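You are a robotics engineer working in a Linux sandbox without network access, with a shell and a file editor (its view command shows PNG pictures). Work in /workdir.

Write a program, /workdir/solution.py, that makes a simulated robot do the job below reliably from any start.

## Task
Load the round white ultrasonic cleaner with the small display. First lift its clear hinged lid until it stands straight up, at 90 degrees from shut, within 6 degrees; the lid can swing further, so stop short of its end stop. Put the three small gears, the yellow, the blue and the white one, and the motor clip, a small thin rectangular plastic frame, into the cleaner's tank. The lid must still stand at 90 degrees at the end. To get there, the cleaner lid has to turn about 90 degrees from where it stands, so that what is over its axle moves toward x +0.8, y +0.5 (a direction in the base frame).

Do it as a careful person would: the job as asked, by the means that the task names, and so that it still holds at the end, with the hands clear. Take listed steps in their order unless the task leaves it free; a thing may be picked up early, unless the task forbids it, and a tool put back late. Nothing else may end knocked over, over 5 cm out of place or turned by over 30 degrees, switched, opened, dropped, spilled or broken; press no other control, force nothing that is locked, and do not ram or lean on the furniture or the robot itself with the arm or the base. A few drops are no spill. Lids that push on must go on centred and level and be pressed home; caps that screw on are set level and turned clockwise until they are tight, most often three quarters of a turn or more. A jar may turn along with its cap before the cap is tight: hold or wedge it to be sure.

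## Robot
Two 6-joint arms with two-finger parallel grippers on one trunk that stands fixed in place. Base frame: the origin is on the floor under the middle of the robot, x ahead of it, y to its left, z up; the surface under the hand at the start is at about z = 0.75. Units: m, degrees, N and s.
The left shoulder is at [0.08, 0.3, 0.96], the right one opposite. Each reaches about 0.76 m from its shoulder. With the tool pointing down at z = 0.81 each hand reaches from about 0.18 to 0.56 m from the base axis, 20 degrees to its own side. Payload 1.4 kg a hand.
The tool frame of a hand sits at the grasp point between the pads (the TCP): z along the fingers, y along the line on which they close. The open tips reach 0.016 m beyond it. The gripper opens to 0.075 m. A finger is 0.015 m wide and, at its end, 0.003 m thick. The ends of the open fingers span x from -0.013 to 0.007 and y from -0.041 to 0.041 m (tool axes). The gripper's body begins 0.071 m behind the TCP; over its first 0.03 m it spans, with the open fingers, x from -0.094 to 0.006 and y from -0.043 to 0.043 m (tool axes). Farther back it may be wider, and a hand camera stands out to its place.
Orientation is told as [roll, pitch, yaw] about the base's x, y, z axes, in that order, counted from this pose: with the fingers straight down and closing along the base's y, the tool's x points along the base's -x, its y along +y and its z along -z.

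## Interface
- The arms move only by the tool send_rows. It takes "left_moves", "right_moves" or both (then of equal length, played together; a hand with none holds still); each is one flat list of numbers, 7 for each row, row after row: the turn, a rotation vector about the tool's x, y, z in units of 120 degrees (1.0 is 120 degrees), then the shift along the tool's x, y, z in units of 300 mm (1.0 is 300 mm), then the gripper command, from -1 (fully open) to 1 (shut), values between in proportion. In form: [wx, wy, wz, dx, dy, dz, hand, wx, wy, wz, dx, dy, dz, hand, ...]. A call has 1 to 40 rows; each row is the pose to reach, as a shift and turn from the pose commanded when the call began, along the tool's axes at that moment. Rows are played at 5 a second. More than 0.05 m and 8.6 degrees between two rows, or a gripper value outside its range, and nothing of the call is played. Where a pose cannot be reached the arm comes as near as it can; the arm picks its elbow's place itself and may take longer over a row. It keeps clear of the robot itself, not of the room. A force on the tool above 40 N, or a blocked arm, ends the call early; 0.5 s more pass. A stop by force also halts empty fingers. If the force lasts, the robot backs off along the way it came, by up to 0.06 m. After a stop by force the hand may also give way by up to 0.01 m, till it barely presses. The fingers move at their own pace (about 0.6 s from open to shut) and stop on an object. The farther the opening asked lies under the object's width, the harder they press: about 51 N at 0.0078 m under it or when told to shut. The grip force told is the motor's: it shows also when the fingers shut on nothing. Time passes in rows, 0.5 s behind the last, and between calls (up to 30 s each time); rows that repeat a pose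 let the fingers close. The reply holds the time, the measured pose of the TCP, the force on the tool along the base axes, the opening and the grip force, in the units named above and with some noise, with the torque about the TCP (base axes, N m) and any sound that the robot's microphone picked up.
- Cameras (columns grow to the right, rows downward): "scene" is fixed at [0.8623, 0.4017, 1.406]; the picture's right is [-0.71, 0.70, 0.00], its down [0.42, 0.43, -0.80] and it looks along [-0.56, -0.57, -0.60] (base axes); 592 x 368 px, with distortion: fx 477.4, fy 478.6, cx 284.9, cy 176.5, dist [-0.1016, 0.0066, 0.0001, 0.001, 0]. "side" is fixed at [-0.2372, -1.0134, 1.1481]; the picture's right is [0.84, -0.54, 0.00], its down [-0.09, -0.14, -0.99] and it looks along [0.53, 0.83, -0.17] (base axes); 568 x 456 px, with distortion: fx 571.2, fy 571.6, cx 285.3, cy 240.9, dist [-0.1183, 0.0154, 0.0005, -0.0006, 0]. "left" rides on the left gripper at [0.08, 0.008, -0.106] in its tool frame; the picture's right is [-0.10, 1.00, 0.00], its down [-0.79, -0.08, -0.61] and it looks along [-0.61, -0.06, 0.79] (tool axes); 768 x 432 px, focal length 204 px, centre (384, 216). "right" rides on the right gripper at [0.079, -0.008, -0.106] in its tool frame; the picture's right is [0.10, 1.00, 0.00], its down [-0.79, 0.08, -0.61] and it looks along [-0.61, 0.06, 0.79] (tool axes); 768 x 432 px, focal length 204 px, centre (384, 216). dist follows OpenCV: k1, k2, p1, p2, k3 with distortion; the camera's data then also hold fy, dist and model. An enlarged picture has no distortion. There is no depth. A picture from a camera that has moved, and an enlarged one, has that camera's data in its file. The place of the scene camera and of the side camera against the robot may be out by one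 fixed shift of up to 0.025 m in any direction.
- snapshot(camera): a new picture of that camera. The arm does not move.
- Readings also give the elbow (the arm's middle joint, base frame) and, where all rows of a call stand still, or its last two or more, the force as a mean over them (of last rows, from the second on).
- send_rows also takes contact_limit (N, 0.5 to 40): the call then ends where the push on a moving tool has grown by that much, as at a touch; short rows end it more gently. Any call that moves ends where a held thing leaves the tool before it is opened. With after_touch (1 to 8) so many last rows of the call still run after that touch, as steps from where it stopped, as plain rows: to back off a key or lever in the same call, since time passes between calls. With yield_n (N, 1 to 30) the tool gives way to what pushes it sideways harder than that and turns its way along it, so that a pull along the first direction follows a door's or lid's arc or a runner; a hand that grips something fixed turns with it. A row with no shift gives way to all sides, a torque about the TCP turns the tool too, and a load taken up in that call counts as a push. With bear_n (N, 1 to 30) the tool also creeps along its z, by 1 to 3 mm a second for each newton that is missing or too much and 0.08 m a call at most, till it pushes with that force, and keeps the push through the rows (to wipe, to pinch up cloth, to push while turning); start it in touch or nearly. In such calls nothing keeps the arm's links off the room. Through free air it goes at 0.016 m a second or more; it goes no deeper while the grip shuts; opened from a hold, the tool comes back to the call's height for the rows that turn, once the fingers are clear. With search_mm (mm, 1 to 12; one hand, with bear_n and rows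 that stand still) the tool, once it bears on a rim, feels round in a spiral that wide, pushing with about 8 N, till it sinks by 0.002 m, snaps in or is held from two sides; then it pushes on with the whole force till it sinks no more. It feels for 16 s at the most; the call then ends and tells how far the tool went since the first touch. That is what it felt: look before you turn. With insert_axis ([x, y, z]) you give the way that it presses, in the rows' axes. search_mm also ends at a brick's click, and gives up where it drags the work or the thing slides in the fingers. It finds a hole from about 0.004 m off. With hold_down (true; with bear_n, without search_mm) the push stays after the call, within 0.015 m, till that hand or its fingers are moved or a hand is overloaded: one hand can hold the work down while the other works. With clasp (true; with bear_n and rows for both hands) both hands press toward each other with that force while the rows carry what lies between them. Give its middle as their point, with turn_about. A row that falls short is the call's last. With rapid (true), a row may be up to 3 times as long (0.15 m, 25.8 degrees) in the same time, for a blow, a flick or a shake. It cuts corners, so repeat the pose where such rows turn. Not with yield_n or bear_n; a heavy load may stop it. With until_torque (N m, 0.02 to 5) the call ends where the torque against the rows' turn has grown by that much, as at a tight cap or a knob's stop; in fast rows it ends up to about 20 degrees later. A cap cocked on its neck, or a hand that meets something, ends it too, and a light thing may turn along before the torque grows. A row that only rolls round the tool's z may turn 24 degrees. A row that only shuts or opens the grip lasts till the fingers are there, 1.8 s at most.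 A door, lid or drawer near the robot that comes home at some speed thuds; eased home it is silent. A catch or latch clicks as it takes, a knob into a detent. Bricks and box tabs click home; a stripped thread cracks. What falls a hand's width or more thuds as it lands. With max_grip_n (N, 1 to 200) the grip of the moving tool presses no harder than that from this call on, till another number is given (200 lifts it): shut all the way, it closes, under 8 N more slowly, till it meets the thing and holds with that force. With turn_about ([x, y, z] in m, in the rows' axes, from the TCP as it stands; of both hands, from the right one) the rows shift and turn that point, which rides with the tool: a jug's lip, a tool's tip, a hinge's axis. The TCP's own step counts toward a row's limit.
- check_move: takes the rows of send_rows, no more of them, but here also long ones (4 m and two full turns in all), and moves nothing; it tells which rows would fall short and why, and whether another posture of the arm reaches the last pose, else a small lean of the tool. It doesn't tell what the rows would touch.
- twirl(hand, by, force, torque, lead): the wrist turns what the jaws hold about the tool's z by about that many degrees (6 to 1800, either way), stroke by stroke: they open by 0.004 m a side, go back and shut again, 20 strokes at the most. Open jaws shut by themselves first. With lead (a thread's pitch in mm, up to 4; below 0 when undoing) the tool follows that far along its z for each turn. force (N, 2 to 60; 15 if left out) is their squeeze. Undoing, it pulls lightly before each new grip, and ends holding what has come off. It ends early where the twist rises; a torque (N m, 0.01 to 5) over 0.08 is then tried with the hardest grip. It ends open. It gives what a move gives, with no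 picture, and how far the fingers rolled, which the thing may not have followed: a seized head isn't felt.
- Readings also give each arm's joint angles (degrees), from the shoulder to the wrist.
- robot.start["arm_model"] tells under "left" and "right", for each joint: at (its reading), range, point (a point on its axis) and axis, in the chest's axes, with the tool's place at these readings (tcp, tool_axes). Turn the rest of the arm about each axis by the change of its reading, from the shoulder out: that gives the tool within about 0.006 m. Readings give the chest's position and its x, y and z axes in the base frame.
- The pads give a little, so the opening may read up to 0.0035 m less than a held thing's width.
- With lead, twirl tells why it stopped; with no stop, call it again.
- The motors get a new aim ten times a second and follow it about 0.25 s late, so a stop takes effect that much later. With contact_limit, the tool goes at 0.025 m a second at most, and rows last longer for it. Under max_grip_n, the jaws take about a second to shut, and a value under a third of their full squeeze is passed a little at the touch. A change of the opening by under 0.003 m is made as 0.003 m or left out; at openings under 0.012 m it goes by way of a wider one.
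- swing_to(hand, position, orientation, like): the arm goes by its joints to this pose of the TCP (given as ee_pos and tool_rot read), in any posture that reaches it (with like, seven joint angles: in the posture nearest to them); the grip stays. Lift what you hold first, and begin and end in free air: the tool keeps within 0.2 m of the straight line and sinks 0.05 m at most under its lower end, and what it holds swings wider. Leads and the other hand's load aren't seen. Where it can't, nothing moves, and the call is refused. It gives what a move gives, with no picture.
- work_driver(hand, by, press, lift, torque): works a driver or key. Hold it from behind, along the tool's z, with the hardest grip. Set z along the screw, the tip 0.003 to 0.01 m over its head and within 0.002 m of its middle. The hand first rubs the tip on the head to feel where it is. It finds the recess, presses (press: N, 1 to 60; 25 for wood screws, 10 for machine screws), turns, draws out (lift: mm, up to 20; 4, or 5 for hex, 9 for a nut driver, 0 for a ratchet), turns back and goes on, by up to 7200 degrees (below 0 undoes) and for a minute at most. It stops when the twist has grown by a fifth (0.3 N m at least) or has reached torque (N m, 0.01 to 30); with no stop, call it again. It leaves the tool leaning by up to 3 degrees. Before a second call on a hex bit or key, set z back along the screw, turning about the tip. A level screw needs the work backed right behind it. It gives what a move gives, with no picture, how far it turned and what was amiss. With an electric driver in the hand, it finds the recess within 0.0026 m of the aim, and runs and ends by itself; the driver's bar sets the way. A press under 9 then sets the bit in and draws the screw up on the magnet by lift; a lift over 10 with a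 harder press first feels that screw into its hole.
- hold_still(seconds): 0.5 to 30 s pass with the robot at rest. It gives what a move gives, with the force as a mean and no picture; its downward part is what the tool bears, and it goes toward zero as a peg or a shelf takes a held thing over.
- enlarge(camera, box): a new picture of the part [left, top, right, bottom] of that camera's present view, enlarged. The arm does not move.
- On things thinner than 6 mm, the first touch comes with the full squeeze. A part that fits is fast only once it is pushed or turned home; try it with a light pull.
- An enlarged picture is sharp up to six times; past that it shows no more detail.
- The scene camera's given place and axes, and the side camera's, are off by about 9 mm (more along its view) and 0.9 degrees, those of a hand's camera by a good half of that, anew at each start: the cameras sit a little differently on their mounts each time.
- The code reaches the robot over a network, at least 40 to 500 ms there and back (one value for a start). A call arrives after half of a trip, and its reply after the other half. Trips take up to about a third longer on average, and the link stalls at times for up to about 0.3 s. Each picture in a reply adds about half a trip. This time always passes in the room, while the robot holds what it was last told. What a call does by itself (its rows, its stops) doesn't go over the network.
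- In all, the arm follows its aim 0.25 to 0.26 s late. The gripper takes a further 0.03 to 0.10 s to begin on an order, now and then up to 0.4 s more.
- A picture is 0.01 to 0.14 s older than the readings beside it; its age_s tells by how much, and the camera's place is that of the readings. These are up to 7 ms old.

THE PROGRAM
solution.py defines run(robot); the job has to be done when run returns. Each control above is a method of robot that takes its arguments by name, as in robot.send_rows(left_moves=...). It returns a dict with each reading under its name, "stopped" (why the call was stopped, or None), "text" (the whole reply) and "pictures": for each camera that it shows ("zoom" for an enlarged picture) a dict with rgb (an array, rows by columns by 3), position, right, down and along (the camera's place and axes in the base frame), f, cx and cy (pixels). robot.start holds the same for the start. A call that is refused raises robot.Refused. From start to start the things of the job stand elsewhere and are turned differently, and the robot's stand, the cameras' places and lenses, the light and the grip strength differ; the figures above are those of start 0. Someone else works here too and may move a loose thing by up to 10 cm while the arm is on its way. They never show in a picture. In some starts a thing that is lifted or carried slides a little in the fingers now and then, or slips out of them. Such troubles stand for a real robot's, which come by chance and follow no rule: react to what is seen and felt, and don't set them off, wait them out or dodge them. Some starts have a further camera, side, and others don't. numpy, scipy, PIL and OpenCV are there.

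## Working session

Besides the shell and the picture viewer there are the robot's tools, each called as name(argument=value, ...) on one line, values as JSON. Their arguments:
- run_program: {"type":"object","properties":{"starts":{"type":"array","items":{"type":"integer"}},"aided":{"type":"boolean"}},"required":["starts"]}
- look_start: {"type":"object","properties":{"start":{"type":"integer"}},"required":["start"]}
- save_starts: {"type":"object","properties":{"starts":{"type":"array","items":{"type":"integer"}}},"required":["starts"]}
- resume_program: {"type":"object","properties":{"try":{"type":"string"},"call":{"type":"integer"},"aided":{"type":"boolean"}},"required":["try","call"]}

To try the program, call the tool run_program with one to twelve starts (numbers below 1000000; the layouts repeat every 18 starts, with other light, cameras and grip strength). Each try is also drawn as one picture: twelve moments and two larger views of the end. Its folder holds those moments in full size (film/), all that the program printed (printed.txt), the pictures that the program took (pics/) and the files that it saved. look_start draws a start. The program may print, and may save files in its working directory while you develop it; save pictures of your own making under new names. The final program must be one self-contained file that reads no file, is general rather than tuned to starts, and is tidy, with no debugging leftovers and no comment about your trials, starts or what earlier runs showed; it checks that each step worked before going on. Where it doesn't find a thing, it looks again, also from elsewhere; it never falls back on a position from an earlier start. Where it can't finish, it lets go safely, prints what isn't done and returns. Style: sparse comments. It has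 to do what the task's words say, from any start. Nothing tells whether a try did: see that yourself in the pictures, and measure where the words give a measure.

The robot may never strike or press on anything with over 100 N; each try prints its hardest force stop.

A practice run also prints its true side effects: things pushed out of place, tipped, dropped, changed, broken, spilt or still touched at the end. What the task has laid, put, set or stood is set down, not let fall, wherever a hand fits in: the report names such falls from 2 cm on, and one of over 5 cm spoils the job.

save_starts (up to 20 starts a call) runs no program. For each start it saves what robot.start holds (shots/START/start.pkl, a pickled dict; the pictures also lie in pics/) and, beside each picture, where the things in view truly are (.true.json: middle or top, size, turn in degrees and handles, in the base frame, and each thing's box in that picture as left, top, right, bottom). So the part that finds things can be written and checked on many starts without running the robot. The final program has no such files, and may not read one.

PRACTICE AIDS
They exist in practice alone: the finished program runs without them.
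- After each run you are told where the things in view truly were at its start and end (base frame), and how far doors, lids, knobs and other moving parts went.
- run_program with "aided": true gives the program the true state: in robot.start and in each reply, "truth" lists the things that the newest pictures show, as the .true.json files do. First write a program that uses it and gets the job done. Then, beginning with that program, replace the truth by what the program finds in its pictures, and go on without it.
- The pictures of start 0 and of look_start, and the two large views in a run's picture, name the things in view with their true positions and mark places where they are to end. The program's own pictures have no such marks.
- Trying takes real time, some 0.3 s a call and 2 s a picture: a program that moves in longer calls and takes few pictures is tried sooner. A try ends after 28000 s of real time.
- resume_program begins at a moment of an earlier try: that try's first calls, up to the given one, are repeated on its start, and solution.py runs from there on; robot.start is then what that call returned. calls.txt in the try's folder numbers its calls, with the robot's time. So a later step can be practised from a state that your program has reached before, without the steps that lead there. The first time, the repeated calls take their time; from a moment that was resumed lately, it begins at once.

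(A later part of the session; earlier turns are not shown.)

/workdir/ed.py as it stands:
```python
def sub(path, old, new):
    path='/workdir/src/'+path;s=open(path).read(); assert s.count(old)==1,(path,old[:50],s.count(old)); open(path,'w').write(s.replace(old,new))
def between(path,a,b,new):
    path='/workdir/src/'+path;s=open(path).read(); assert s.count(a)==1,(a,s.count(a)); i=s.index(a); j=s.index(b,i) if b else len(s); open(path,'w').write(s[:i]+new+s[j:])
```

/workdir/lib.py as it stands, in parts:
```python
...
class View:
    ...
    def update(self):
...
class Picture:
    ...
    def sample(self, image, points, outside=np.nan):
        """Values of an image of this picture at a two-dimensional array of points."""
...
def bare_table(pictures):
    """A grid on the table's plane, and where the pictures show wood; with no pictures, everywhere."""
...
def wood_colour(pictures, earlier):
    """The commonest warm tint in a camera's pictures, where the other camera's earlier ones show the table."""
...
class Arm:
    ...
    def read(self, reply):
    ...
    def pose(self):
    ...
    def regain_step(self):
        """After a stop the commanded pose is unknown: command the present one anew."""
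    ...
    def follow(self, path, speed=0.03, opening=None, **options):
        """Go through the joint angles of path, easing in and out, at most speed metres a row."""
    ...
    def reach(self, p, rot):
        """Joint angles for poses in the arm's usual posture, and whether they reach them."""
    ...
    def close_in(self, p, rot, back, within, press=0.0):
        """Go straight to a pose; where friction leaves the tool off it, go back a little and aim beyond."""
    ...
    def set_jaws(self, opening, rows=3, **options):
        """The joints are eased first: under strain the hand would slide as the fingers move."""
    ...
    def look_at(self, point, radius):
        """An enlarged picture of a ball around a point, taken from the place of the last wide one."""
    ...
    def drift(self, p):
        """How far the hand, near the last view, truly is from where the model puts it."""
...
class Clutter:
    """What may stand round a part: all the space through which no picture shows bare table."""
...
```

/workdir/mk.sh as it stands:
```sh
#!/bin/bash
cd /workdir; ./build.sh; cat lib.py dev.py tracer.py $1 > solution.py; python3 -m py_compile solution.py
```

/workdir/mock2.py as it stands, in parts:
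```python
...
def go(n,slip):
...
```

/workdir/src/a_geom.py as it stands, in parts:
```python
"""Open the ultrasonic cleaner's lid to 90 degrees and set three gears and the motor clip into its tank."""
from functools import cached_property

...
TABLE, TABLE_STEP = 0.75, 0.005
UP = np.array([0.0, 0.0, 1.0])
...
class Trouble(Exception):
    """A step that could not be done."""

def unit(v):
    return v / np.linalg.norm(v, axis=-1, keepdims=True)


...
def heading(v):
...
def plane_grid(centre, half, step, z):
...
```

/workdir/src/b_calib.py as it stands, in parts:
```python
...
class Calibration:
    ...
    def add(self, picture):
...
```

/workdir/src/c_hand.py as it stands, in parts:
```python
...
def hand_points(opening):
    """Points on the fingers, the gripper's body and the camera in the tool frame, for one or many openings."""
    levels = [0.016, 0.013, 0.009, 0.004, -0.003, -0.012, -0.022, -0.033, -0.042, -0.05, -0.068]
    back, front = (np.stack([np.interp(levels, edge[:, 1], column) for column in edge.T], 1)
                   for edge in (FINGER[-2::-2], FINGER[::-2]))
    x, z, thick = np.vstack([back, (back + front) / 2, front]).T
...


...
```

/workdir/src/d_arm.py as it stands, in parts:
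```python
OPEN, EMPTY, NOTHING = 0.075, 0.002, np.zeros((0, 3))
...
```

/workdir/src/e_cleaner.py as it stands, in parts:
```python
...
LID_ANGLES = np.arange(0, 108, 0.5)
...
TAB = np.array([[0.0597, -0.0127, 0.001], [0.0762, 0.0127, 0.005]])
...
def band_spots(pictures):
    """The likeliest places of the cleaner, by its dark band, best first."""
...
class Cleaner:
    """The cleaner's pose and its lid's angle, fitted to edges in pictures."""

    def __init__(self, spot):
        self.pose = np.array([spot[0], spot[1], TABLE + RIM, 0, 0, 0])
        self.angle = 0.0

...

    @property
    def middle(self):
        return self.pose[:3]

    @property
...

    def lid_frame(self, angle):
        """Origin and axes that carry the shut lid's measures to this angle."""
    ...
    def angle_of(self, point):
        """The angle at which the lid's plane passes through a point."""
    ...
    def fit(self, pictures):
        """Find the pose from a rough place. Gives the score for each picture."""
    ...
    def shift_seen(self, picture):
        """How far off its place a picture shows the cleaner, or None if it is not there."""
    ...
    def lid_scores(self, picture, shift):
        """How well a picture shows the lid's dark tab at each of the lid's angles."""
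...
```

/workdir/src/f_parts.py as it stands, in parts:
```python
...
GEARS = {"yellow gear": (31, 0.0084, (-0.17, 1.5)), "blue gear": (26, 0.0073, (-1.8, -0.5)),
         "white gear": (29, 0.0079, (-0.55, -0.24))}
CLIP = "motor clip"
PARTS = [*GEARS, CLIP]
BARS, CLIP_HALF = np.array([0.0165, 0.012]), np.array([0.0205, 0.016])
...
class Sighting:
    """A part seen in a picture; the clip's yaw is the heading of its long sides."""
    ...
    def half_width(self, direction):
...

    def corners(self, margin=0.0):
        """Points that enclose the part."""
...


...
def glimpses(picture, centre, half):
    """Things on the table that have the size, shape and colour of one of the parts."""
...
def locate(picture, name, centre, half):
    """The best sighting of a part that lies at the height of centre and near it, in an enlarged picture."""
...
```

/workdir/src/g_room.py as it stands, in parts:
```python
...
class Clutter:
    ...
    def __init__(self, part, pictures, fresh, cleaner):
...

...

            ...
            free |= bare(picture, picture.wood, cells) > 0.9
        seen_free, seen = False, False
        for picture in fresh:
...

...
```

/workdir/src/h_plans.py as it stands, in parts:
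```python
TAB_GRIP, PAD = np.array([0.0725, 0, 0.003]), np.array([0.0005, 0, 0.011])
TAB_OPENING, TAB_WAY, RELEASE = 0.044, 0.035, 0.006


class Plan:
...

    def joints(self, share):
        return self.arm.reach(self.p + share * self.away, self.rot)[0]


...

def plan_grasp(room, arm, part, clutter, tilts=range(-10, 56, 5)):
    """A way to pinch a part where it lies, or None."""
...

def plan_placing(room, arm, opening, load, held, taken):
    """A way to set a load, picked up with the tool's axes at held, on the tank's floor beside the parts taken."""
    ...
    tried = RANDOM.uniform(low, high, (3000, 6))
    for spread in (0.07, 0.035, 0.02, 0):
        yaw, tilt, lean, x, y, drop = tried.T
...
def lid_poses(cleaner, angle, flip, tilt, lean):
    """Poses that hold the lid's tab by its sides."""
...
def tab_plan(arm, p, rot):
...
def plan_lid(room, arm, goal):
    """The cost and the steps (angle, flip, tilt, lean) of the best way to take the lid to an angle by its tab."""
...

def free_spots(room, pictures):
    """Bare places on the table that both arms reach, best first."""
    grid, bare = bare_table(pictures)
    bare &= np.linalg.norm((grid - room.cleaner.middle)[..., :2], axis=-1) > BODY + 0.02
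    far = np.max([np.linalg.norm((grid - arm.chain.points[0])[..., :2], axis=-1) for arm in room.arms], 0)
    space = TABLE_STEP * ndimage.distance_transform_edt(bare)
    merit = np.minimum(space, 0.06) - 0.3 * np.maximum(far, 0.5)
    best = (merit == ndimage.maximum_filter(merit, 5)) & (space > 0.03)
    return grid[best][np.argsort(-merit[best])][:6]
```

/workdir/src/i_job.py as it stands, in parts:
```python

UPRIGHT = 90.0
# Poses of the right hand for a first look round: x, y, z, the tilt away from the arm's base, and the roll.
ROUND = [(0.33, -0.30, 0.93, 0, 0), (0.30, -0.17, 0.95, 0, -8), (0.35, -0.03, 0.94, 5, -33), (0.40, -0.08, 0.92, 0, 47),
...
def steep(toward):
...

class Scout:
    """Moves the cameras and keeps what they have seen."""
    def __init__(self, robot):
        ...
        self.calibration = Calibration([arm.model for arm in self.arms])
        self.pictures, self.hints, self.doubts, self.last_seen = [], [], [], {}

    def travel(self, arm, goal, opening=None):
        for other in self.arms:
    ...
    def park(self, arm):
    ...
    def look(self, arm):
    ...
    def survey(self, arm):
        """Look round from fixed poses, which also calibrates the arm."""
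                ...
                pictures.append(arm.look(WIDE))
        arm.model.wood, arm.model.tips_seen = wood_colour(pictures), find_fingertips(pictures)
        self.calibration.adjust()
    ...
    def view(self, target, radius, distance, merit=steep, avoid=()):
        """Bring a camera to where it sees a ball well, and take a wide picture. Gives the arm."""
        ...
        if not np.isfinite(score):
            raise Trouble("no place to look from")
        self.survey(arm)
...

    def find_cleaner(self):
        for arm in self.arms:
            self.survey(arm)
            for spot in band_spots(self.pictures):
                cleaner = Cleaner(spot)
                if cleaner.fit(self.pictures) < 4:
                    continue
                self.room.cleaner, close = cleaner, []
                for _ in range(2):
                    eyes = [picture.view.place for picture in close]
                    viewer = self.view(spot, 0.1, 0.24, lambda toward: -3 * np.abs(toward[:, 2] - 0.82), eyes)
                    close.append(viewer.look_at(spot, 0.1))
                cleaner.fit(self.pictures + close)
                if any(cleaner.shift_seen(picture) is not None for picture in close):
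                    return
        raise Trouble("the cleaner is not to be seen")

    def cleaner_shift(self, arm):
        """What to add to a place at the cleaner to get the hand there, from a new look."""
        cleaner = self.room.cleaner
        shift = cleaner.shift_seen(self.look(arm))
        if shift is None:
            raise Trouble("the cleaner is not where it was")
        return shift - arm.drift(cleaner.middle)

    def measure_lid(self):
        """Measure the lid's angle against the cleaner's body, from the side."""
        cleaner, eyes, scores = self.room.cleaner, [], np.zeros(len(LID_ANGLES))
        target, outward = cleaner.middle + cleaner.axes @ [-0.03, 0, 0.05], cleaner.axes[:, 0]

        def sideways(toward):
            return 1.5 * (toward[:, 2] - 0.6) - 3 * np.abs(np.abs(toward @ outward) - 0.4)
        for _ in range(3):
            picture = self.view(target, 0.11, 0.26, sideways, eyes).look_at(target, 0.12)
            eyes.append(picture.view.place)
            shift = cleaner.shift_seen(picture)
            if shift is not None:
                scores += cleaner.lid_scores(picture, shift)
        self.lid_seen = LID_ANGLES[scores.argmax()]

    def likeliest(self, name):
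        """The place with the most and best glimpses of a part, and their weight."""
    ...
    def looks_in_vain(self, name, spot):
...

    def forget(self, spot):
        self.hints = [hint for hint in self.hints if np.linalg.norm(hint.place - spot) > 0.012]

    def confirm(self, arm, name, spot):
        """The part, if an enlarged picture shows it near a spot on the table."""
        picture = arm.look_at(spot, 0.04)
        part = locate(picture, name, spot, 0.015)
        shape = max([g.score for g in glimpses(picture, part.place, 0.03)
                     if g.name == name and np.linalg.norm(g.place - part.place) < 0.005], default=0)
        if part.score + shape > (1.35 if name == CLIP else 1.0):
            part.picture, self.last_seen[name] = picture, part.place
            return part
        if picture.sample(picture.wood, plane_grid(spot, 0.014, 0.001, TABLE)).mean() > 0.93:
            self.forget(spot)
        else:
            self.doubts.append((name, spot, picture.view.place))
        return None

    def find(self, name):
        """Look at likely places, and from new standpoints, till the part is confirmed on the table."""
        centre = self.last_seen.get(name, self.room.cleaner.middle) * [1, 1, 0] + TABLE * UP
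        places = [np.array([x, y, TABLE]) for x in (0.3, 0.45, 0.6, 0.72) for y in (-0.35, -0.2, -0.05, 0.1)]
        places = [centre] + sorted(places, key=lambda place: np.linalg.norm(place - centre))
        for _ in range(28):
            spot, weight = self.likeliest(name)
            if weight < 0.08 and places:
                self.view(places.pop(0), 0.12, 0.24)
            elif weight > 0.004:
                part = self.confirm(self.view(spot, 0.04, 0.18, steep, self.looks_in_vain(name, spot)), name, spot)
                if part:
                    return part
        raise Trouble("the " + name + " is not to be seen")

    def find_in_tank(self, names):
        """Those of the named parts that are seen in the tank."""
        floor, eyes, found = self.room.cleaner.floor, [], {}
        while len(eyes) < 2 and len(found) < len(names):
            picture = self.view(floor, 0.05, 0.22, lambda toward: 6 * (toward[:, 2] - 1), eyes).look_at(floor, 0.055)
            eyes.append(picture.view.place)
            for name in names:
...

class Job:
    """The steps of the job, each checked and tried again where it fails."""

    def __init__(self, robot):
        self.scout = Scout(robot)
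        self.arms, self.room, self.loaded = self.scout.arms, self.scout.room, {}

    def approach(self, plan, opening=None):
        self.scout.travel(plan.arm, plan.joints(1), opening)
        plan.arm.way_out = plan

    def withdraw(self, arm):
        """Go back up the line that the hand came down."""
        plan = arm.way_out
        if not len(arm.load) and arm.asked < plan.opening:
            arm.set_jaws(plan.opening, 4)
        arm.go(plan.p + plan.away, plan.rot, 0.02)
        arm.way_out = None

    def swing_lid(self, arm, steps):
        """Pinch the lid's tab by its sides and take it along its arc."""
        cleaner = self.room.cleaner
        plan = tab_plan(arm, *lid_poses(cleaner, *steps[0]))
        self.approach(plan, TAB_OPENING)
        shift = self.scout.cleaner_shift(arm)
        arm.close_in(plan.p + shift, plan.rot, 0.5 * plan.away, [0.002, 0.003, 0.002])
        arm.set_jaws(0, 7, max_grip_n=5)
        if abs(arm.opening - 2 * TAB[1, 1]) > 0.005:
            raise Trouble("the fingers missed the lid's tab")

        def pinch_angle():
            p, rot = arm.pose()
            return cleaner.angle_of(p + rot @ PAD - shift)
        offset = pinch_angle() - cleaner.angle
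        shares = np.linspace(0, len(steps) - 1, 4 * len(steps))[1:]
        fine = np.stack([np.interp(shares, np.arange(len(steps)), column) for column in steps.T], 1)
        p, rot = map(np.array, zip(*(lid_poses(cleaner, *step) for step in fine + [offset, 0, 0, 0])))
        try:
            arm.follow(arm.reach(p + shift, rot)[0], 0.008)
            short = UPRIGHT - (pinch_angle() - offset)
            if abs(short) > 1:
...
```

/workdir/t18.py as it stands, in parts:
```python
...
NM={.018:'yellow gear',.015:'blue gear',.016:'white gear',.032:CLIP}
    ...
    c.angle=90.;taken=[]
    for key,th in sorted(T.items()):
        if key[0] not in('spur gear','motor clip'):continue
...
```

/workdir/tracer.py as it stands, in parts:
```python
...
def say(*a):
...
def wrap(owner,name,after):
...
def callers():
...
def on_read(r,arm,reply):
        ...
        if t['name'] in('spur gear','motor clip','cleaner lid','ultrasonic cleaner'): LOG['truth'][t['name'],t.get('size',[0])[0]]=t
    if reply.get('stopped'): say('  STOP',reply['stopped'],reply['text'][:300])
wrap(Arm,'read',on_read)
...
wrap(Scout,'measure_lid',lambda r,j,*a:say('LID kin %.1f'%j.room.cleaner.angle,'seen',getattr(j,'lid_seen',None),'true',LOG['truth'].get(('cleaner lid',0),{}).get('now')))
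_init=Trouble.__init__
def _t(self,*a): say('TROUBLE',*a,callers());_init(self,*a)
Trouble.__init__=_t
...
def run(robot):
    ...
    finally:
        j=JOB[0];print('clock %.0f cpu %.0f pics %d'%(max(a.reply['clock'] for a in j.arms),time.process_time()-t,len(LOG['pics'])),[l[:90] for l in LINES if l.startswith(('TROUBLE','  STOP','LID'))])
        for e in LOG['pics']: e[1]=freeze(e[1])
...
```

```bash
cd /workdir && python3 - <<'E'
from ed import *
sub('c_hand.py','levels = [0.016, 0.013, 0.009, 0.004, -0.003, -0.012, -0.022, -0.033, -0.042, -0.05, -0.068]','levels = np.array([16, 13, 9, 4, -3, -12, -19, -26, -33, -37, -41, -45, -50, -68]) / 1000')
sub('h_plans.py','for spread in (0.07, 0.035, 0.02, 0):','for spread in (0.1, 0.06, 0.035, 0.02, 0):')
sub('h_plans.py','''def free_spots(room, pictures):
    """Bare places on the table that both arms reach, best first."""
''','''def plan_handover(room, arm, name, tilt, pictures):
    """A way to lay a part, held at this tilt, on a bare place where the other arm can pinch it."""
''')
sub('h_plans.py','''for arm in room.arms], 0)
    space''','''for arm in room.arms], 0)
    space''')
sub('h_plans.py','''    return grid[best][np.argsort(-merit[best])][:6]
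''','''    for spot in grid[best][np.argsort(-merit[best])][:8]:
        part = Sighting(name, spot, 0, heading(spot - arm.chain.points[0]))
        clutter = Clutter(part, pictures, [], room.cleaner)
        plans = {hand: plan_grasp(room, hand, part, clutter, [tilt] if hand is arm else TILTS) for hand in room.arms}
        if all(plan and plan.gap > 0.005 for plan in plans.values()):
            return plans[arm]
    return None
''')
sub('h_plans.py','np.linalg.norm((grid - arm.chain.points[0])[..., :2], axis=-1) for arm in room.arms','np.linalg.norm((grid - hand.chain.points[0])[..., :2], axis=-1) for hand in room.arms')
sub('h_plans.py','tilts=range(-10, 56, 5)','tilts=TILTS')
sub('h_plans.py','0.044, 0.035, 0.006\n','0.044, 0.035, 0.006\nTILTS = range(-10, 56, 5)\n')
sub('h_plans.py','''    def joints(self, share):
        return self.arm.reach(self.p + share * self.away, self.rot)[0]
''','''    @property
    def tilt(self):
        return np.degrees(np.arctan2(-self.rot[2, 0], -self.rot[2, 2]))
''')
sub('f_parts.py','''    def corners(self, margin''','''    def fills(self, opening, direction):
        """Whether jaws that have shut along a direction stand as they do with a full hold on the part."""
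        least = CLIP_HALF[1] - 0.001 if self.name == CLIP else GEARS[self.name][1]
        return 2 * least - 0.0012 < opening < 2 * self.half_width(direction) + 0.003

    def corners(self, margin''')
sub('i_job.py','UPRIGHT = 90.0\n','UPRIGHT, LID_SLACK = 90.0, 3.5\n')
sub('i_job.py','wood_colour(pictures), find','wood_colour(pictures, self.pictures), find')
between('i_job.py','    def find_cleaner(self):','    def likeliest','''    def find_cleaner(self):
        """Find the cleaner from all pictures so far or, once it has been moved, from new ones."""
        known, first = self.room.cleaner, 0
        if known:
            first = len(self.pictures)
            for _ in range(4):
                self.view(known.middle, 0.15, 0.3, oblique, [picture.view.place for picture in self.pictures[first:]])
        for arm in self.arms:
            self.survey(arm)
            for spot in band_spots(self.pictures[first:]):
                cleaner, close = Cleaner(spot, known.angle if known else 0.0), []
                if cleaner.fit(self.pictures[first:]) < 4:
                    continue
                self.room.cleaner = cleaner
                for _ in range(2):
                    eyes = [picture.view.place for picture in close]
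                    close.append(self.view(spot, 0.1, 0.24, oblique, eyes).look_at(spot, 0.1))
                cleaner.fit(self.pictures[first:] + close)
                if any(cleaner.shift_seen(picture) is not None for picture in close):
                    self.cleaner_lost = False
                    return
        self.room.cleaner = known
        raise Trouble("the cleaner is not to be seen")

    def cleaner_shift(self, arm):
        """What to add to a place at the cleaner to get the hand there, from a new look."""
        cleaner = self.room.cleaner
        shift = cleaner.shift_seen(self.look(arm))
        if shift is None:
            self.cleaner_lost = True
            raise Trouble("the cleaner is not where it was")
        return shift - arm.drift(cleaner.middle)

    def measure_lid(self):
        """Correct the lid's angle by where its tab is seen against the cleaner's body."""
        cleaner, eyes = self.room.cleaner, []
        origin, axes = cleaner.lid_frame(cleaner.angle)
        scores = 0.5 * (np.abs(LID_ANGLES - cleaner.angle) < 10)

        def merit(toward):
            return steep(toward) - 2 * np.abs(np.abs(toward @ cleaner.axes[:, 0]) - 0.45)
        for _ in range(5):
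            eyes.append(self.view(origin + axes @ TAB_GRIP, 0.05, 0.17, merit, eyes).view.place)
            shift = cleaner.shift_seen(self.pictures[-1])
            if shift is not None:
                scores = scores + cleaner.lid_scores(self.pictures[-1], shift)
                best = LID_ANGLES[scores.argmax()]
                if scores.max() > max(1.5, scores[np.abs(LID_ANGLES - best) > 5].max() + 0.4):
                    cleaner.angle = best
                    return
        if scores.max() <= 0.5:
            self.cleaner_lost = True
            raise Trouble("the cleaner is not where it was")

''')
sub('i_job.py','''class Scout:''','''def oblique(toward):
    return -3 * np.abs(toward[:, 2] - 0.82)


class Scout:''')
sub('i_job.py','''= [], [], [], {}
''','''= [], [], [], {}
        self.cleaner_lost = True
''')
sub('e_cleaner.py','''    def __init__(self, spot):''','''    def __init__(self, spot, angle):''')
sub('e_cleaner.py','self.angle = 0.0','self.angle = angle')
between('i_job.py','    def confirm(self','    def find_in_tank','''    def confirm(self, arm, name, spot):
        """The part, if an enlarged picture shows it near a spot on the table, and whether the spot is bare."""
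        picture = arm.look_at(spot, 0.04)
        part = locate(picture, name, spot, 0.015)
        shape = max([g.score for g in glimpses(picture, part.place, 0.03)
                     if g.name == name and np.linalg.norm(g.place - part.place) < 0.005], default=0)
        if part.score + shape > (1.35 if name == CLIP else 1.0):
            part.picture, self.last_seen[name] = picture, part.place
            return part, False
        bare = picture.sample(picture.wood, plane_grid(spot, 0.014 if name == CLIP else 0.008, 0.001, TABLE)).mean() > 0.93
        if bare:
            self.forget(spot)
        return None, bare

    def find(self, name):
        """Look at likely places, and from new standpoints, till the part is confirmed on the table."""
        centre = self.last_seen.get(name, self.room.cleaner.middle) * [1, 1, 0] + TABLE * UP
        grid, bare = bare_table(self.pictures)
        places = grid[10::28, 10::28][ndimage.maximum_filter(bare, 21)[10::28, 10::28]]
        places = [centre] + sorted(places, key=lambda place: np.linalg.norm(place - centre))
        for _ in range(28):
            spot, weight = self.likeliest(name)
            if weight < 0.08 and places:
                with suppress(NoView):
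                    self.view(places.pop(0), 0.12, 0.24)
            elif weight > 0.004:
                eye = spot + UP
                with suppress(NoView):
                    arm = self.view(spot, 0.04, 0.18, steep, self.looks_in_vain(name, spot))
                    part, eye = self.confirm(arm, name, spot)[0], arm.view.place
                    if part:
                        return part
                self.doubts.append((name, spot, eye))
        raise Trouble("the " + name + " is not to be seen")

''')
sub('i_job.py','raise Trouble("no place to look from")','raise NoView("no place to look from")')
sub('a_geom.py','''def unit(v):''','''class NoView(Trouble):
    """A place that no camera gets to see."""


def unit(v):''')
sub('a_geom.py','from functools import','from contextlib import suppress\nfrom functools import')
between('i_job.py','class Job:',None,'''class Job:
    """The steps of the job, each checked and tried again where it fails."""

    def __init__(self, robot):
        self.robot, self.scout = robot, Scout(robot)
        self.arms, self.room = self.scout.arms, self.scout.room
        self.loaded, self.picked, self.dropped, self.loader = {}, None, set(), self.arms[0]

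    def approach(self, plan, opening=None):
        self.scout.survey(plan.arm)
        self.scout.travel(plan.arm, plan.arm.reach(plan.p + plan.away, plan.rot)[0], opening)
        plan.arm.way_out = plan

    def withdraw(self, arm):
        """Go back up the line that the hand came down."""
        plan = arm.way_out
        if not len(arm.load) and arm.asked < plan.opening:
            arm.set_jaws(plan.opening, 4)
        arm.go(plan.p + plan.away, plan.rot, 0.02)
        arm.way_out = None

    def swing_lid(self, arm, steps):
        """Pinch the lid's tab by its sides and take it along its arc."""
        cleaner = self.room.cleaner
        plan = tab_plan(arm, *lid_poses(cleaner, *steps[0]))
        self.approach(plan, TAB_OPENING)
        shift = self.scout.cleaner_shift(arm)
        arm.close_in(plan.p + shift, plan.rot, 0.5 * plan.away, [0.002, 0.003, 0.002])
        arm.set_jaws(0, 7, max_grip_n=5)
        if abs(arm.opening - 2 * TAB[1, 1]) > 0.005:
            raise Trouble("the fingers missed the lid's tab")

        def pinch_angle():
            p, rot = arm.pose()
            return cleaner.angle_of(p + rot @ PAD - shift)
        offset = pinch_angle() - cleaner.angle
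        shares = np.linspace(0, len(steps) - 1, 4 * len(steps))[1:]
        fine = np.stack([np.interp(shares, np.arange(len(steps)), column) for column in steps.T], 1)
        p, rot = map(np.array, zip(*(lid_poses(cleaner, *step) for step in fine + [offset, 0, 0, 0])))
        try:
            arm.follow(arm.reach(p + shift, rot)[0], 0.008)
            short = UPRIGHT - (pinch_angle() - offset)
            if abs(short) > 1:
                arm.go(lid_poses(cleaner, *fine[-1] + [offset + 0.7 * short, 0, 0, 0])[0] + shift, rot[-1], 0.008)
        finally:
            cleaner.angle, arm.way_out = pinch_angle() - offset, tab_plan(arm, *arm.pose())
        self.withdraw(arm)

    def raise_lid(self):
        """Measure the lid and swing it till it stands upright."""
        cleaner = self.room.cleaner
        for swings_left in (2, 1, 0):
            if cleaner.angle > 0:
                self.scout.measure_lid()
            if abs(cleaner.angle - UPRIGHT) < LID_SLACK or not swings_left:
                break
            cost, steps, arm = *plan_lid(self.room, self.arms[0], UPRIGHT), self.arms[0]
            if cost > 6:
                other_cost, other_steps = plan_lid(self.room, self.arms[1], UPRIGHT)
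                if other_cost < cost - 5:
                    steps, arm = other_steps, self.arms[1]
            if steps is None:
                raise Trouble("the lid is out of reach")
            self.swing_lid(arm, steps)
        if abs(cleaner.angle - UPRIGHT) >= LID_SLACK:
            raise Trouble(f"the lid stands at {cleaner.angle:.0f} degrees")

    def choose_grasp(self, part):
        """The best grasp, if need be after more looks at what stands round the part."""
        fresh = [self.scout.pictures[-1], part.picture]
        for looks_left in (2, 1, 0):
            clutter = Clutter(part, self.scout.pictures, fresh, self.room.cleaner)
            plan = plan_grasp(self.room, self.loader, part, clutter)
            if plan is None or plan.gap < -0.004 or (plan.gap < 0 and not looks_left):
                other = plan_grasp(self.room, self.other(self.loader), part, clutter)
                plan = max(filter(None, [plan, other]), key=lambda plan: plan.gap, default=None)
            if plan is None or plan.gap > 0.004 or not looks_left:
                break
            arm = self.scout.view(part.place, 0.04, 0.18, steep, [picture.view.place for picture in fresh[::2]])
            seen = self.scout.confirm(arm, part.name, part.place)[0]
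            fresh += [self.scout.pictures[-1], seen.picture] if seen else []
        if plan is None or plan.gap < -0.004:
            raise Trouble("the " + part.name + " is out of reach")
        return plan

    def other(self, arm):
        return self.arms[arm is self.arms[0]]

    def pick(self, part):
        """Pinch a part and lift it. Gives the plan that was followed."""
        plan = self.choose_grasp(part)
        arm = plan.arm
        self.approach(plan, plan.opening)
        if plan.tilt < 40:
            arm.go(plan.p + np.interp(plan.tilt, [15, 45], [0.4, 1]) * plan.away, plan.rot, 0.025)
        self.scout.look(arm)
        seen, bare = self.scout.confirm(arm, part.name, part.place)
        shift = (seen or part).place - part.place
        if bare or np.linalg.norm(shift) > 0.006:
            raise Trouble("the " + part.name + " has been moved")
        plan.p += shift - arm.drift(plan.p)
        arm.close_in(plan.p, plan.rot, 0.2 * plan.away, [0.0025, 0.003, 0.0015], press=0.005)
        arm.set_jaws(0, 7, max_grip_n=12)
        if not part.fills(arm.opening, plan.rot[:, 1]):
            raise Trouble("the fingers missed the " + part.name)
        arm.load, self.picked = (part.corners() + shift - plan.p) @ plan.rot, (part.name, plan)
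        self.scout.forget(part.place)
        self.withdraw(arm)
        return plan

    def set_down(self, plan, shift):
        """Lower the load along the plan's line and let it go. Gives the place where it then lies."""
        arm = plan.arm
        arm.go(plan.p + shift + 0.3 * plan.away, plan.rot, 0.015)
        arm.close_in(plan.p + shift, plan.rot, 0.2 * plan.away, [0.005, 0.005, 0.005])
        place, arm.load, self.picked = plan.p + plan.rot @ arm.load.mean(0), NOTHING, None
        self.withdraw(arm)
        return place

    def lay_on_table(self, name, plan):
        plan.opening = plan.arm.opening + RELEASE
        self.approach(plan)
        self.scout.expect(name, self.set_down(plan, 0.001 * UP))

    def load(self, name):
        """Bring a part into the tank, by way of the other hand if the one that reaches it cannot."""
        for _ in range(2):
            grasp = self.pick(self.scout.find(name))
            arm = grasp.arm
            plan = plan_placing(self.room, arm, arm.opening, arm.load, grasp.rot, self.loaded.values())
            if plan:
                self.approach(plan)
                place = self.set_down(plan, self.scout.cleaner_shift(arm))
                self.loaded[name] = Sighting(name, place, 0)
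                self.loaded.update(self.scout.find_in_tank([name]))
                return
            self.loader, plan = self.other(arm), plan_handover(self.room, arm, name, grasp.tilt, self.scout.pictures)
            if plan is None:
                break
            self.lay_on_table(name, plan)
        raise Trouble("the tank is out of reach")

    def fetch(self, name):
        if name in self.dropped and name not in self.loaded:
            self.loaded.update(self.scout.find_in_tank([name]))
        if name not in self.loaded:
            self.load(name)

    def recover(self):
        """After a failed step, get the hands back into free air, and empty."""
        for arm in self.arms:
            if len(arm.load):
                load, arm.load = arm.load, NOTHING
                arm.set_jaws(0, 5)
                arm.load = load if arm.opening > 0.01 else NOTHING
                if not len(arm.load):
                    self.dropped.add(self.picked[0])
                    self.scout.last_seen[self.picked[0]] = arm.pose()[0]
            if arm.way_out:
                self.withdraw(arm)
            if not arm.in_step:
                arm.regain_step()
            if len(arm.load):
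                self.lay_on_table(*self.picked)

    def attempt(self, step, *arguments, tries=4):
        """Do a step, anew if it fails. Gives what kept it from being done, or None."""
        for _ in range(tries):
            try:
                if self.scout.cleaner_lost:
                    self.scout.find_cleaner()
                return step(*arguments)
            except (Trouble, self.robot.Refused) as error:
                trouble = str(error)
            for _ in range(3):
                with suppress(Trouble, self.robot.Refused):
                    self.recover()
                    break
        return trouble

    def run(self):
        """Gives what is not done."""
        trouble = self.attempt(self.raise_lid)
        undone = {"opening the lid": trouble, "loading the tank": trouble and "the lid is not open"}
        if not trouble:
            undone = {"loading the " + name: self.attempt(self.fetch, name, tries=6) for name in PARTS}
            undone["keeping the lid upright"] = self.attempt(self.raise_lid)
        for arm in self.arms:
            with suppress(Trouble, self.robot.Refused):
                self.scout.park(arm)
        return {step: trouble for step, trouble in undone.items() if trouble}


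def run(robot):
    for step, trouble in Job(robot).run().items():
        print(f"Not done: {step} ({trouble})")
''')
sub('i_job.py','''    def forget(self, spot):''','''    def expect(self, name, place):
        self.last_seen[name] = place
        self.hints.append(Sighting(name, place * [1, 1, 0] + TABLE * UP, 1))

    def forget(self, spot):''')
E
grep -n "lid_seen\|Cleaner(\|joints(\|open_lid\|confirm" mock2.py tracer.py t18.py; cat mock2.py
```

```text
mock2.py:11:        s.c=Cleaner(piv+.069*u);s.c.pose[5]=np.radians(heading(u));s.held=None;s.n=0
tracer.py:47:wrap(Scout,'measure_lid',lambda r,j,*a:say('LID kin %.1f'%j.room.cleaner.angle,'seen',getattr(j,'lid_seen',None),'true',LOG['truth'].get(('cleaner lid',0),{}).get('now')))
t18.py:13:    c=Cleaner(piv+.069*u);c.pose[5]=np.radians(heading(u));room.cleaner=c
"""Stand-in with stubbed vision and a toy gripper: catches plain errors in the job's logic."""
import sys,os
from mock import *
from an7 import things
NM={.018:'yellow gear',.015:'blue gear',.016:'white gear',.032:CLIP}
class Toy(Mock):
    def __init__(s,n,slip=0):
        super().__init__(n);T=things(n);s.slip=slip;s.cmd={}
        s.parts={NM[k[1]]:[np.r_[t['centre'][:2],TABLE],t['yaw']+90] for k,t in T.items() if k[0] in('spur gear','motor clip')}
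        l=T['cleaner lid',0];piv=np.array(l['pivot']);u=unit((np.array(l['handles'][0])-piv)*[1,1,0])
        s.c=Cleaner(piv+.069*u);s.c.pose[5]=np.radians(heading(u));s.held=None;s.n=0
    def swing_to(s,hand,position,orientation,like=None):
        R=Rotation.from_euler('xyz',orientation,degrees=True).as_matrix()@DOWNWARD
        s.q[hand]=s.ch[hand].solve(np.array(position),R,s.q[hand])[0];s.cmd[hand]=s.q[hand];return s.state()
    def send_rows(s,**k):
        h='left' if 'left_moves' in k else 'right';real=s.q[h].copy();s.q[h]=s.cmd.get(h,real);s.trail=[];super().send_rows(**k);s.cmd[h]=s.q[h]
        for q in s.trail: real=np.clip(real,q-JOINT_LAG,q+JOINT_LAG)
        s.q[h]=real
        p,R=s.job.arms[h=='left'].model.frames(s.q[h])[:2];tip=p+R@[0,0,.012];stop=None
        if s.w[h]>.005 and s.held:
            if s.held!='lid':
                inside=np.linalg.norm((tip-s.c.middle)[:2])<.05;z=.781 if inside else TABLE
                print('mock: set',s.held,'inside',inside,'drop %.0f'%((tip[2]-z)*1000));s.parts[s.held][0]=np.r_[tip[:2],z]
            s.held=None
        if s.w[h]<.005:
            if not s.held:
                if np.linalg.norm(tip-(lambda o,A:o+A@TAB_GRIP)(*s.c.lid_frame(s.c.angle)))<.012:s.held='lid'
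                for n,(at,_) in s.parts.items():
                    if np.linalg.norm(tip-at)<.012:s.held=n;s.n=0
            if s.held=='lid':
                l=(tip-s.c.middle)@s.c.axes-PIVOT;s.c.angle=np.degrees(np.arctan2(l[2],l[0]))
            elif s.held:
                s.n+=1
                if s.slip and s.n==2:
                    s.slip-=1;s.parts[s.held][0]=np.r_[tip[:2]+.02,TABLE];print('mock: slip',s.held);s.held=None;stop='the held thing left the tool'
            s.w[h]={None:0,'lid':.025,CLIP:.031}.get(s.held,.015)
        return dict(s.state(),stopped=stop)
    def enlarge(s,camera,box):
        r=super().enlarge(camera,box);r['pictures']['zoom']['rgb'][:]=[160,130,80];return r
def go(n,slip):
    toy=Toy(n,slip);G={'__name__':'sol'};src=open('solution.py').read();a=src.index('import pickle, types, time') if 'import pickle, types, time' in src else len(src)
    exec(compile(src[:a],'solution.py','exec'),G);S=G['Sighting']
    def sees(p,at):
        uv=p.project(at);return 0<uv[0]<768 and 0<uv[1]<432
    G['glimpses']=lambda p,c,h:[S(k,at.copy(),.9,y) for k,(at,y) in toy.parts.items() if k!=toy.held and sees(p,at) and at[2]<.76 and np.abs(at-c)[:2].max()<h]
    G['locate']=lambda p,k,c,h:S(k,toy.parts[k][0].copy(),1.,toy.parts[k][1]) if np.linalg.norm(toy.parts[k][0]-c)<h+.006 and k!=toy.held else S(k,c,.1)
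    G['band_spots']=lambda pics:[toy.c.middle-.012*UP];G['find_fingertips']=lambda p:[]
    C=G['Cleaner']
    def fit(c,*a,**k):c.pose=toy.c.pose.copy();return 50
    C.fit=fit;C.shift_seen=lambda c,p:np.zeros(3);C.lid_scores=lambda c,p,s:20*np.exp(-(LID_ANGLES-toy.c.angle)**2/9)
    oi=G['Job'].__init__
    def init(j,r):oi(j,r);toy.job=j
    G['Job'].__init__=init
    exec(compile('\n'*src[:a].count('\n')+src[a:],'solution.py','exec'),G);os.chdir('/tmp');G['run'](toy);os.chdir('/workdir');print(n,'lid',round(toy.c.angle,1))
if __name__=='__main__':
    for n in sys.argv[1:]: go(int(n.split(':')[0]),int((n+':0').split(':')[1]))
```

```bash
cd /workdir && python3 - <<'E'
from ed import *
between('i_job.py','    def load(self, name):','    def recover','''    def load(self, name):
        """Bring a part into the tank, by way of the other hand if the one that reaches it cannot."""
        for _ in range(2):
            grasp = self.pick(self.scout.find(name))
            arm = grasp.arm
            plan = plan_placing(self.room, arm, arm.opening, arm.load, grasp.rot, self.in_tank.values())
            if plan:
                self.approach(plan)
                self.let_go[name] = self.set_down(plan, self.scout.cleaner_shift(arm))
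                self.in_tank[name] = Sighting(name, self.let_go[name], 0)
                return
            self.loader, plan = self.other(arm), plan_handover(self.room, arm, name, grasp.tilt, self.scout.pictures)
            if plan is None:
                break
            self.lay_on_table(name, plan)
        raise Trouble("the tank is out of reach")

    def is_in_tank(self, name):
        """Whether a part that has left the fingers near the tank is seen in it."""
        if name not in self.let_go or np.linalg.norm((self.let_go[name] - self.room.cleaner.middle)[:2]) > 0.12:
            return False
        part = self.scout.find_in_tank(name)
        if part:
            self.in_tank[name] = part
        return part is not None

    def fetch(self, name):
        if not self.is_in_tank(name):
            self.load(name)
            if not self.is_in_tank(name):
                raise Trouble("the " + name + " is not seen in the tank")

''')
sub('i_job.py','''                    self.dropped.add(self.picked[0])
                    self.scout.last_seen[self.picked[0]] = arm.pose()[0]
''','''                    self.let_go[self.picked[0]] = self.scout.last_seen[self.picked[0]] = arm.pose()[0]
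''')
sub('i_job.py','self.loaded, self.picked, self.dropped, self.loader = {}, None, set(), self.arms[0]','self.loader, self.picked, self.let_go, self.in_tank = self.arms[0], None, {}, {}')
between('i_job.py','    def find_in_tank','class Job','''    def find_in_tank(self, name):
        floor, eyes = self.room.cleaner.floor, []
        for _ in range(3):
            picture = self.view(floor, 0.05, 0.22, lambda toward: 6 * (toward[:, 2] - 1), eyes).look_at(floor, 0.055)
            eyes.append(picture.view.place)
            part = locate(picture, name, floor, 0.042)
            if part.score > (0.6 if name == CLIP else 0.42):
                return part
        return None


''')
sub('i_job.py','raise Trouble("the " + name + " is not to be seen")','raise NoView("the " + name + " is not to be seen")')
sub('a_geom.py','A place that no camera gets to see.','Something that no camera gets to see.')
between('i_job.py','    def attempt(','    def run(self)','''    def attempt(self, step, *arguments):
        """Do a step, anew if it fails. Gives what kept it from being done, or None."""
        patience = 8
        while patience > 0:
            try:
                if self.scout.cleaner_lost:
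                    self.scout.find_cleaner()
                return step(*arguments)
            except (Trouble, self.robot.Refused) as error:
                trouble, patience = str(error), patience - (4 if isinstance(error, NoView) else 1)
            for _ in range(3):
                with suppress(Trouble, self.robot.Refused):
                    self.recover()
                    break
        return trouble

''')
sub('i_job.py',', name, tries=6)',', name)')
sub('i_job.py','raise Trouble("the cleaner is not to be seen")','raise NoView("the cleaner is not to be seen")')
s=open('tracer.py').read()
s=s.replace("""'LID kin %.1f'%j.room.cleaner.angle,'seen',getattr(j,'lid_seen',None),'true',""","""'LID %.1f'%j.room.cleaner.angle,'true',""")
s=s.replace("""_init=Trouble""","""wrap(Job,'swing_lid',lambda r,j,arm,st:say('KIN %s %.1f'%(arm.side,j.room.cleaner.angle)))
_init=Trouble""")
s=s.replace("reply['text'][:300])","reply[arm.side+'_ft_force'])").replace("say('  STOP',reply['stopped'],","say('  STOP',reply['stopped'][:90],")
s=s.replace("[l[:90] for l in LINES if l.startswith(('TROUBLE','  STOP','LID'))]","[l[:60] for l in LINES if l.startswith(('TROUBLE','LID','KIN'))]")
s=s.replace("def _t(self,*a): say('TROUBLE',*a,callers())","def _t(self,*a): say('TROUBLE',a[0].replace('the arm was stopped: stopped in','').replace('the ','')[:70],callers())")
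open('tracer.py','w').write(s)
for f in('mock2.py','t18.py'):
    s=open(f).read().replace("Cleaner(piv+.069*u)","Cleaner(piv+.069*u,0.)");open(f,'w').write(s)
E
grep -n "Refused" mock.py | head -3; ./mk.sh && export OMP_NUM_THREADS=1 && (timeout 550 python3 mock2.py 14 > /tmp/a.txt 2>&1 & timeout 550 python3 mock2.py 5:1 > /tmp/b.txt 2>&1; wait); cat /tmp/a.txt /tmp/b.txt
```

```text
5:    class Refused(Exception):pass
mock: set yellow gear inside False drop -1
mock: set yellow gear inside False drop -1
mock: set yellow gear inside False drop -0
mock: set yellow gear inside False drop -1
mock: set yellow gear inside False drop -2
mock: set yellow gear inside False drop -2
mock: set yellow gear inside False drop -3
mock: set yellow gear inside False drop -3
mock: set blue gear inside True drop 12
mock: set white gear inside True drop 9
Traceback (most recent call last):
  File "solution.py", line 1682, in run
    try: _run(robot)
         ~~~~^^^^^^^
  File "solution.py", line 1612, in run
    for step, trouble in Job(robot).run().items():
                         ~~~~~~~~~~~~~~^^
  File "solution.py", line 1603, in run
    undone = {"loading the " + name: self.attempt(self.fetch, name) for name in PARTS}
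                                     ~~~~~~~~~~~~^^^^^^^^^^^^^^^^^^
  File "solution.py", line 1589, in attempt
    return step(*arguments)
  File "solution.py", line 1562, in fetch
    self.load(name)
    ~~~~~~~~~^^^^^^
  File "solution.py", line 1545, in load
    self.loader, plan = self.other(arm), plan_handover(self.room, arm, name, grasp.tilt, self.scout.pictures)
                                         ~~~~~~~~~~~~~^^^^^^^^^^^^^^^^^^^^^^^^^^^^^^^^^^^^^^^^^^^^^^^^^^^^^^^
  File "solution.py", line 1204, in plan_handover
    clutter = Clutter(part, pictures, [], room.cleaner)
  File "solution.py", line 952, in __init__
    free[:3] &= seen_free | ~seen
numpy._core._exceptions._UFuncOutputCastingError: Cannot cast ufunc 'bitwise_and' output from dtype('int64') to dtype('bool') with casting rule 'same_kind'

clock 221 cpu 81 pics 74 ['KIN right 90.0', 'LID 90.0 true -0.0', 'TROUBLE fingers missed yellow gear pick<load<fetch', 'TROUBLE fingers missed yellow gear pick<load<fetch', 'TROUBLE fingers missed yellow gear pick<load<fetch', 'TROUBLE fingers missed yellow gear pick<load<fetch', 'TROUBLE fingers missed yellow gear pick<load<fetch', 'TROUBLE fingers missed yellow gear pick<load<fetch', 'TROUBLE fingers missed yellow gear pick<load<fetch', 'TROUBLE fingers missed yellow gear pick<load<fetch']
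14 lid 89.8
mock: slip yellow gear
mock: set yellow gear inside False drop 0
mock: set yellow gear inside False drop 0
mock: set yellow gear inside False drop 0
mock: set yellow gear inside False drop 0
mock: set yellow gear inside False drop -2
mock: set yellow gear inside False drop -3
mock: set yellow gear inside False drop -4
mock: set blue gear inside True drop 11
mock: set white gear inside True drop 9
Traceback (most recent call last):
  File "solution.py", line 1682, in run
    try: _run(robot)
         ~~~~^^^^^^^
  File "solution.py", line 1612, in run
    for step, trouble in Job(robot).run().items():
                         ~~~~~~~~~~~~~~^^
  File "solution.py", line 1603, in run
    undone = {"loading the " + name: self.attempt(self.fetch, name) for name in PARTS}
                                     ~~~~~~~~~~~~^^^^^^^^^^^^^^^^^^
  File "solution.py", line 1589, in attempt
    return step(*arguments)
  File "solution.py", line 1562, in fetch
    self.load(name)
    ~~~~~~~~~^^^^^^
  File "solution.py", line 1545, in load
    self.loader, plan = self.other(arm), plan_handover(self.room, arm, name, grasp.tilt, self.scout.pictures)
                                         ~~~~~~~~~~~~~^^^^^^^^^^^^^^^^^^^^^^^^^^^^^^^^^^^^^^^^^^^^^^^^^^^^^^^
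  File "solution.py", line 1204, in plan_handover
    clutter = Clutter(part, pictures, [], room.cleaner)
  File "solution.py", line 952, in __init__
    free[:3] &= seen_free | ~seen
numpy._core._exceptions._UFuncOutputCastingError: Cannot cast ufunc 'bitwise_and' output from dtype('int64') to dtype('bool') with casting rule 'same_kind'

clock 224 cpu 79 pics 76 ['KIN left 89.7', 'LID 89.0 true -0.0', 'TROUBLE fingers missed yellow gear pick<load<fetch', 'TROUBLE arm was stopped: held thing left tool send<set_jaws<', 'TROUBLE fingers missed yellow gear pick<load<fetch', 'TROUBLE fingers missed yellow gear pick<load<fetch', 'TROUBLE fingers missed yellow gear pick<load<fetch', 'TROUBLE fingers missed yellow gear pick<load<fetch', 'TROUBLE fingers missed yellow gear pick<load<fetch', 'TROUBLE fingers missed yellow gear pick<load<fetch', 'TROUBLE fingers missed yellow gear pick<load<fetch']
5 lid 89.1
```

```bash
cd /workdir && python3 - <<'E'
from ed import *
sub('g_room.py','seen_free, seen = False, False','seen_free = seen = np.False_')
s=open('mock2.py').read().replace("CLIP:.031}.get(s.held,.015)","CLIP:.031,'yellow gear':.0165}.get(s.held,.015)");open('mock2.py','w').write(s)
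s=open('t18.py').read().replace("for key,th in sorted(T.items()):","for key,th in sorted(T.items(),key=lambda kv:[.018,.015,.016,.032].index(kv[0][1]) if kv[0][1] in NM else 9):");open('t18.py','w').write(s)
E
./mk.sh; export OMP_NUM_THREADS=1; (python3 t18.py 0 2 4 5 7  > /tmp/a.txt & python3 t18.py 1 11 12 14 16 >/tmp/b.txt; wait); cat /tmp/a.txt /tmp/b.txt | cut -c1-130
```

```text
0    yello r grasp 0.1 gap  95 y14 t10 l0 | place 4.2s fall 8 1.1 gap  11 lid  23 y121 t19 l-14
   blue  r grasp 0.1 gap 120 y11 t10 l0 | place 3.8s fall 7 1.4 gap   8 lid  24 y-52 t14 l15
   white r grasp 0.3 gap 150 y8 t20 l0 | place 2.9s fall 8 1.5 gap  11 lid  20 y115 t14 l-13
   motor r grasp 0.4 gap  32 y-47 t10 l-0 | place 2.5s fall 8 2.3 gap   3 lid  26 y76 t23 l-1
2    yello r grasp 0.2 gap  18 y24 t15 l-0 | place 3.0s fall 8 1.0 gap  11 lid  24 y83 t20 l-13
   blue  r grasp 0.1 gap 193 y5 t10 l0 | place 2.8s fall 7 1.1 gap  11 lid  24 y84 t30 l-6
   white r grasp 0.1 gap  42 y24 t10 l-0 | place 2.9s fall 7 1.4 gap  12 lid  24 y84 t22 l-7
   motor r grasp 0.4 gap  51 y107 t10 l0 | place 2.7s fall 5 2.0 gap   4 lid  21 y42 t21 l1
4    yello r grasp 0.1 gap  54 y22 t10 l0 | place 2.7s fall 12 1.6 gap  12 lid  22 y-23 t23 l15
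   blue  r grasp 0.1 gap 130 y12 t10 l0 | place 2.8s fall 10 1.8 gap   9 lid  25 y-34 t17 l19
   white r grasp 0.5 gap 156 y11 t25 l0 | place 2.7s fall 10 1.7 gap   8 lid  28 y-25 t34 l9
   motor r grasp 0.3 gap   9 y19 t15 l0 | place 2.6s fall 5 1.8 gap   4 lid  23 y100 t19 l-3
5    yello r grasp 0.1 gap  69 y19 t10 l0 | place 2.9s fall 6 1.3 gap   9 lid  21 y22 t37 l-0
   blue  r grasp 0.1 gap 178 y6 t10 l0 | place 2.9s fall 10 1.3 gap  12 lid  26 y29 t29 l8
   white r grasp 0.1 gap 130 y12 t10 l0 | place 2.7s fall 6 1.7 gap  10 lid  23 y26 t32 l-1
   motor r grasp 0.3 gap 102 y88 t10 l0 | place 2.8s fall 11 2.7 gap   3 lid  40 y-23 t15 l7
7    yello r grasp 0.1 gap 119 y16 t10 l-0 | place 2.7s fall 12 1.9 gap   9 lid  23 y-36 t16 l20
   blue  r grasp 0.3 gap  87 y21 t20 l-0 | place 3.4s fall 11 1.7 gap  10 lid  24 y121 t16 l-20
   white r grasp 0.7 gap 191 y10 t35 l0 | place 2.7s fall 7 2.1 gap   5 lid  21 y112 t45 l-10
   motor r grasp 0.1 gap  23 y41 t10 l0 | place 2.6s fall 8 2.2 gap   3 lid  25 y-1 t20 l5
1    yello r grasp 0.3 gap 135 y17 t20 l0 | place 3.9s fall 7 1.1 gap  10 lid  25 y-31 t16 l14
   blue  r grasp 0.1 gap  74 y23 t10 l-0 | place 2.9s fall 9 1.3 gap  11 lid  26 y-29 t28 l9
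   white r grasp 0.1 gap 169 y10 t10 l0 | place 2.8s fall 9 1.6 gap  11 lid  24 y-29 t19 l12
   motor r grasp 0.1 gap 154 y27 t10 l0 | place 2.4s fall 7 2.1 gap   4 lid  19 y99 t18 l-1
11    yello r grasp 0.3 gap  87 y24 t20 l0 | place 3.3s fall 10 2.1 gap   7 lid  23 y-13 t32 l13
   blue  r grasp 0.1 gap 119 y19 t10 l0 | place 3.7s fall 9 2.0 gap   8 lid  17 y-15 t25 l20
   white r grasp 0.1 gap 180 y11 t10 l-0 | place 3.1s fall 10 2.3 gap   7 lid  24 y-20 t33 l17
   motor r grasp 0.2 gap  81 y63 t10 l-0 | place 2.8s fall 6 2.2 gap   3 lid  27 y99 t24 l-1
12    yello r grasp 0.3 gap 144 y4 t20 l0 | place 2.5s fall 8 0.9 gap  12 lid  24 y-19 t23 l10
   blue  r grasp 0.1 gap  18 y18 t10 l-0 | place 2.7s fall 7 1.1 gap  11 lid  24 y-21 t13 l9
   white r grasp 1.1 gap 126 y7 t50 l0 | place 2.5s fall 8 1.4 gap   8 lid  23 y-14 t39 l3
   motor r grasp 0.2 gap  58 y-9 t10 l0 | place 2.5s fall 6 1.9 gap   4 lid  21 y110 t20 l-1
14    yello r grasp 0.5 gap  10 y111 t-0 l0 | place 3.0s fall 7 1.0 gap  11 lid  22 y88 t10 l-2
   blue  r grasp 0.9 gap  24 y37 t45 l0 | place 2.4s fall 5 0.7 gap  11 lid  23 y87 t31 l1
   white r grasp 0.3 gap  10 y27 t20 l0 | place 2.3s fall 4 0.9 gap  11 lid  23 y85 t18 l1
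   motor r grasp 29.1 gap -16 y66 t55 l0 | place None
   motor l grasp 2.4 gap  43 y-59 t55 l0 | place None
16    yello r grasp 0.1 gap 107 y10 t10 l-0 | place 2.6s fall 8 1.1 gap  11 lid  25 y-25 t25 l11
   blue  r grasp 0.1 gap  27 y23 t10 l0 | place 2.8s fall 8 1.1 gap  10 lid  22 y-22 t14 l14
   white r grasp 0.9 gap 132 y9 t45 l-0 | place 2.7s fall 7 1.5 gap   9 lid  20 y-16 t34 l5
   motor r grasp 0.4 gap 103 y-78 t10 l0 | place 2.5s fall 6 1.9 gap   4 lid  26 y17 t22 l2
```

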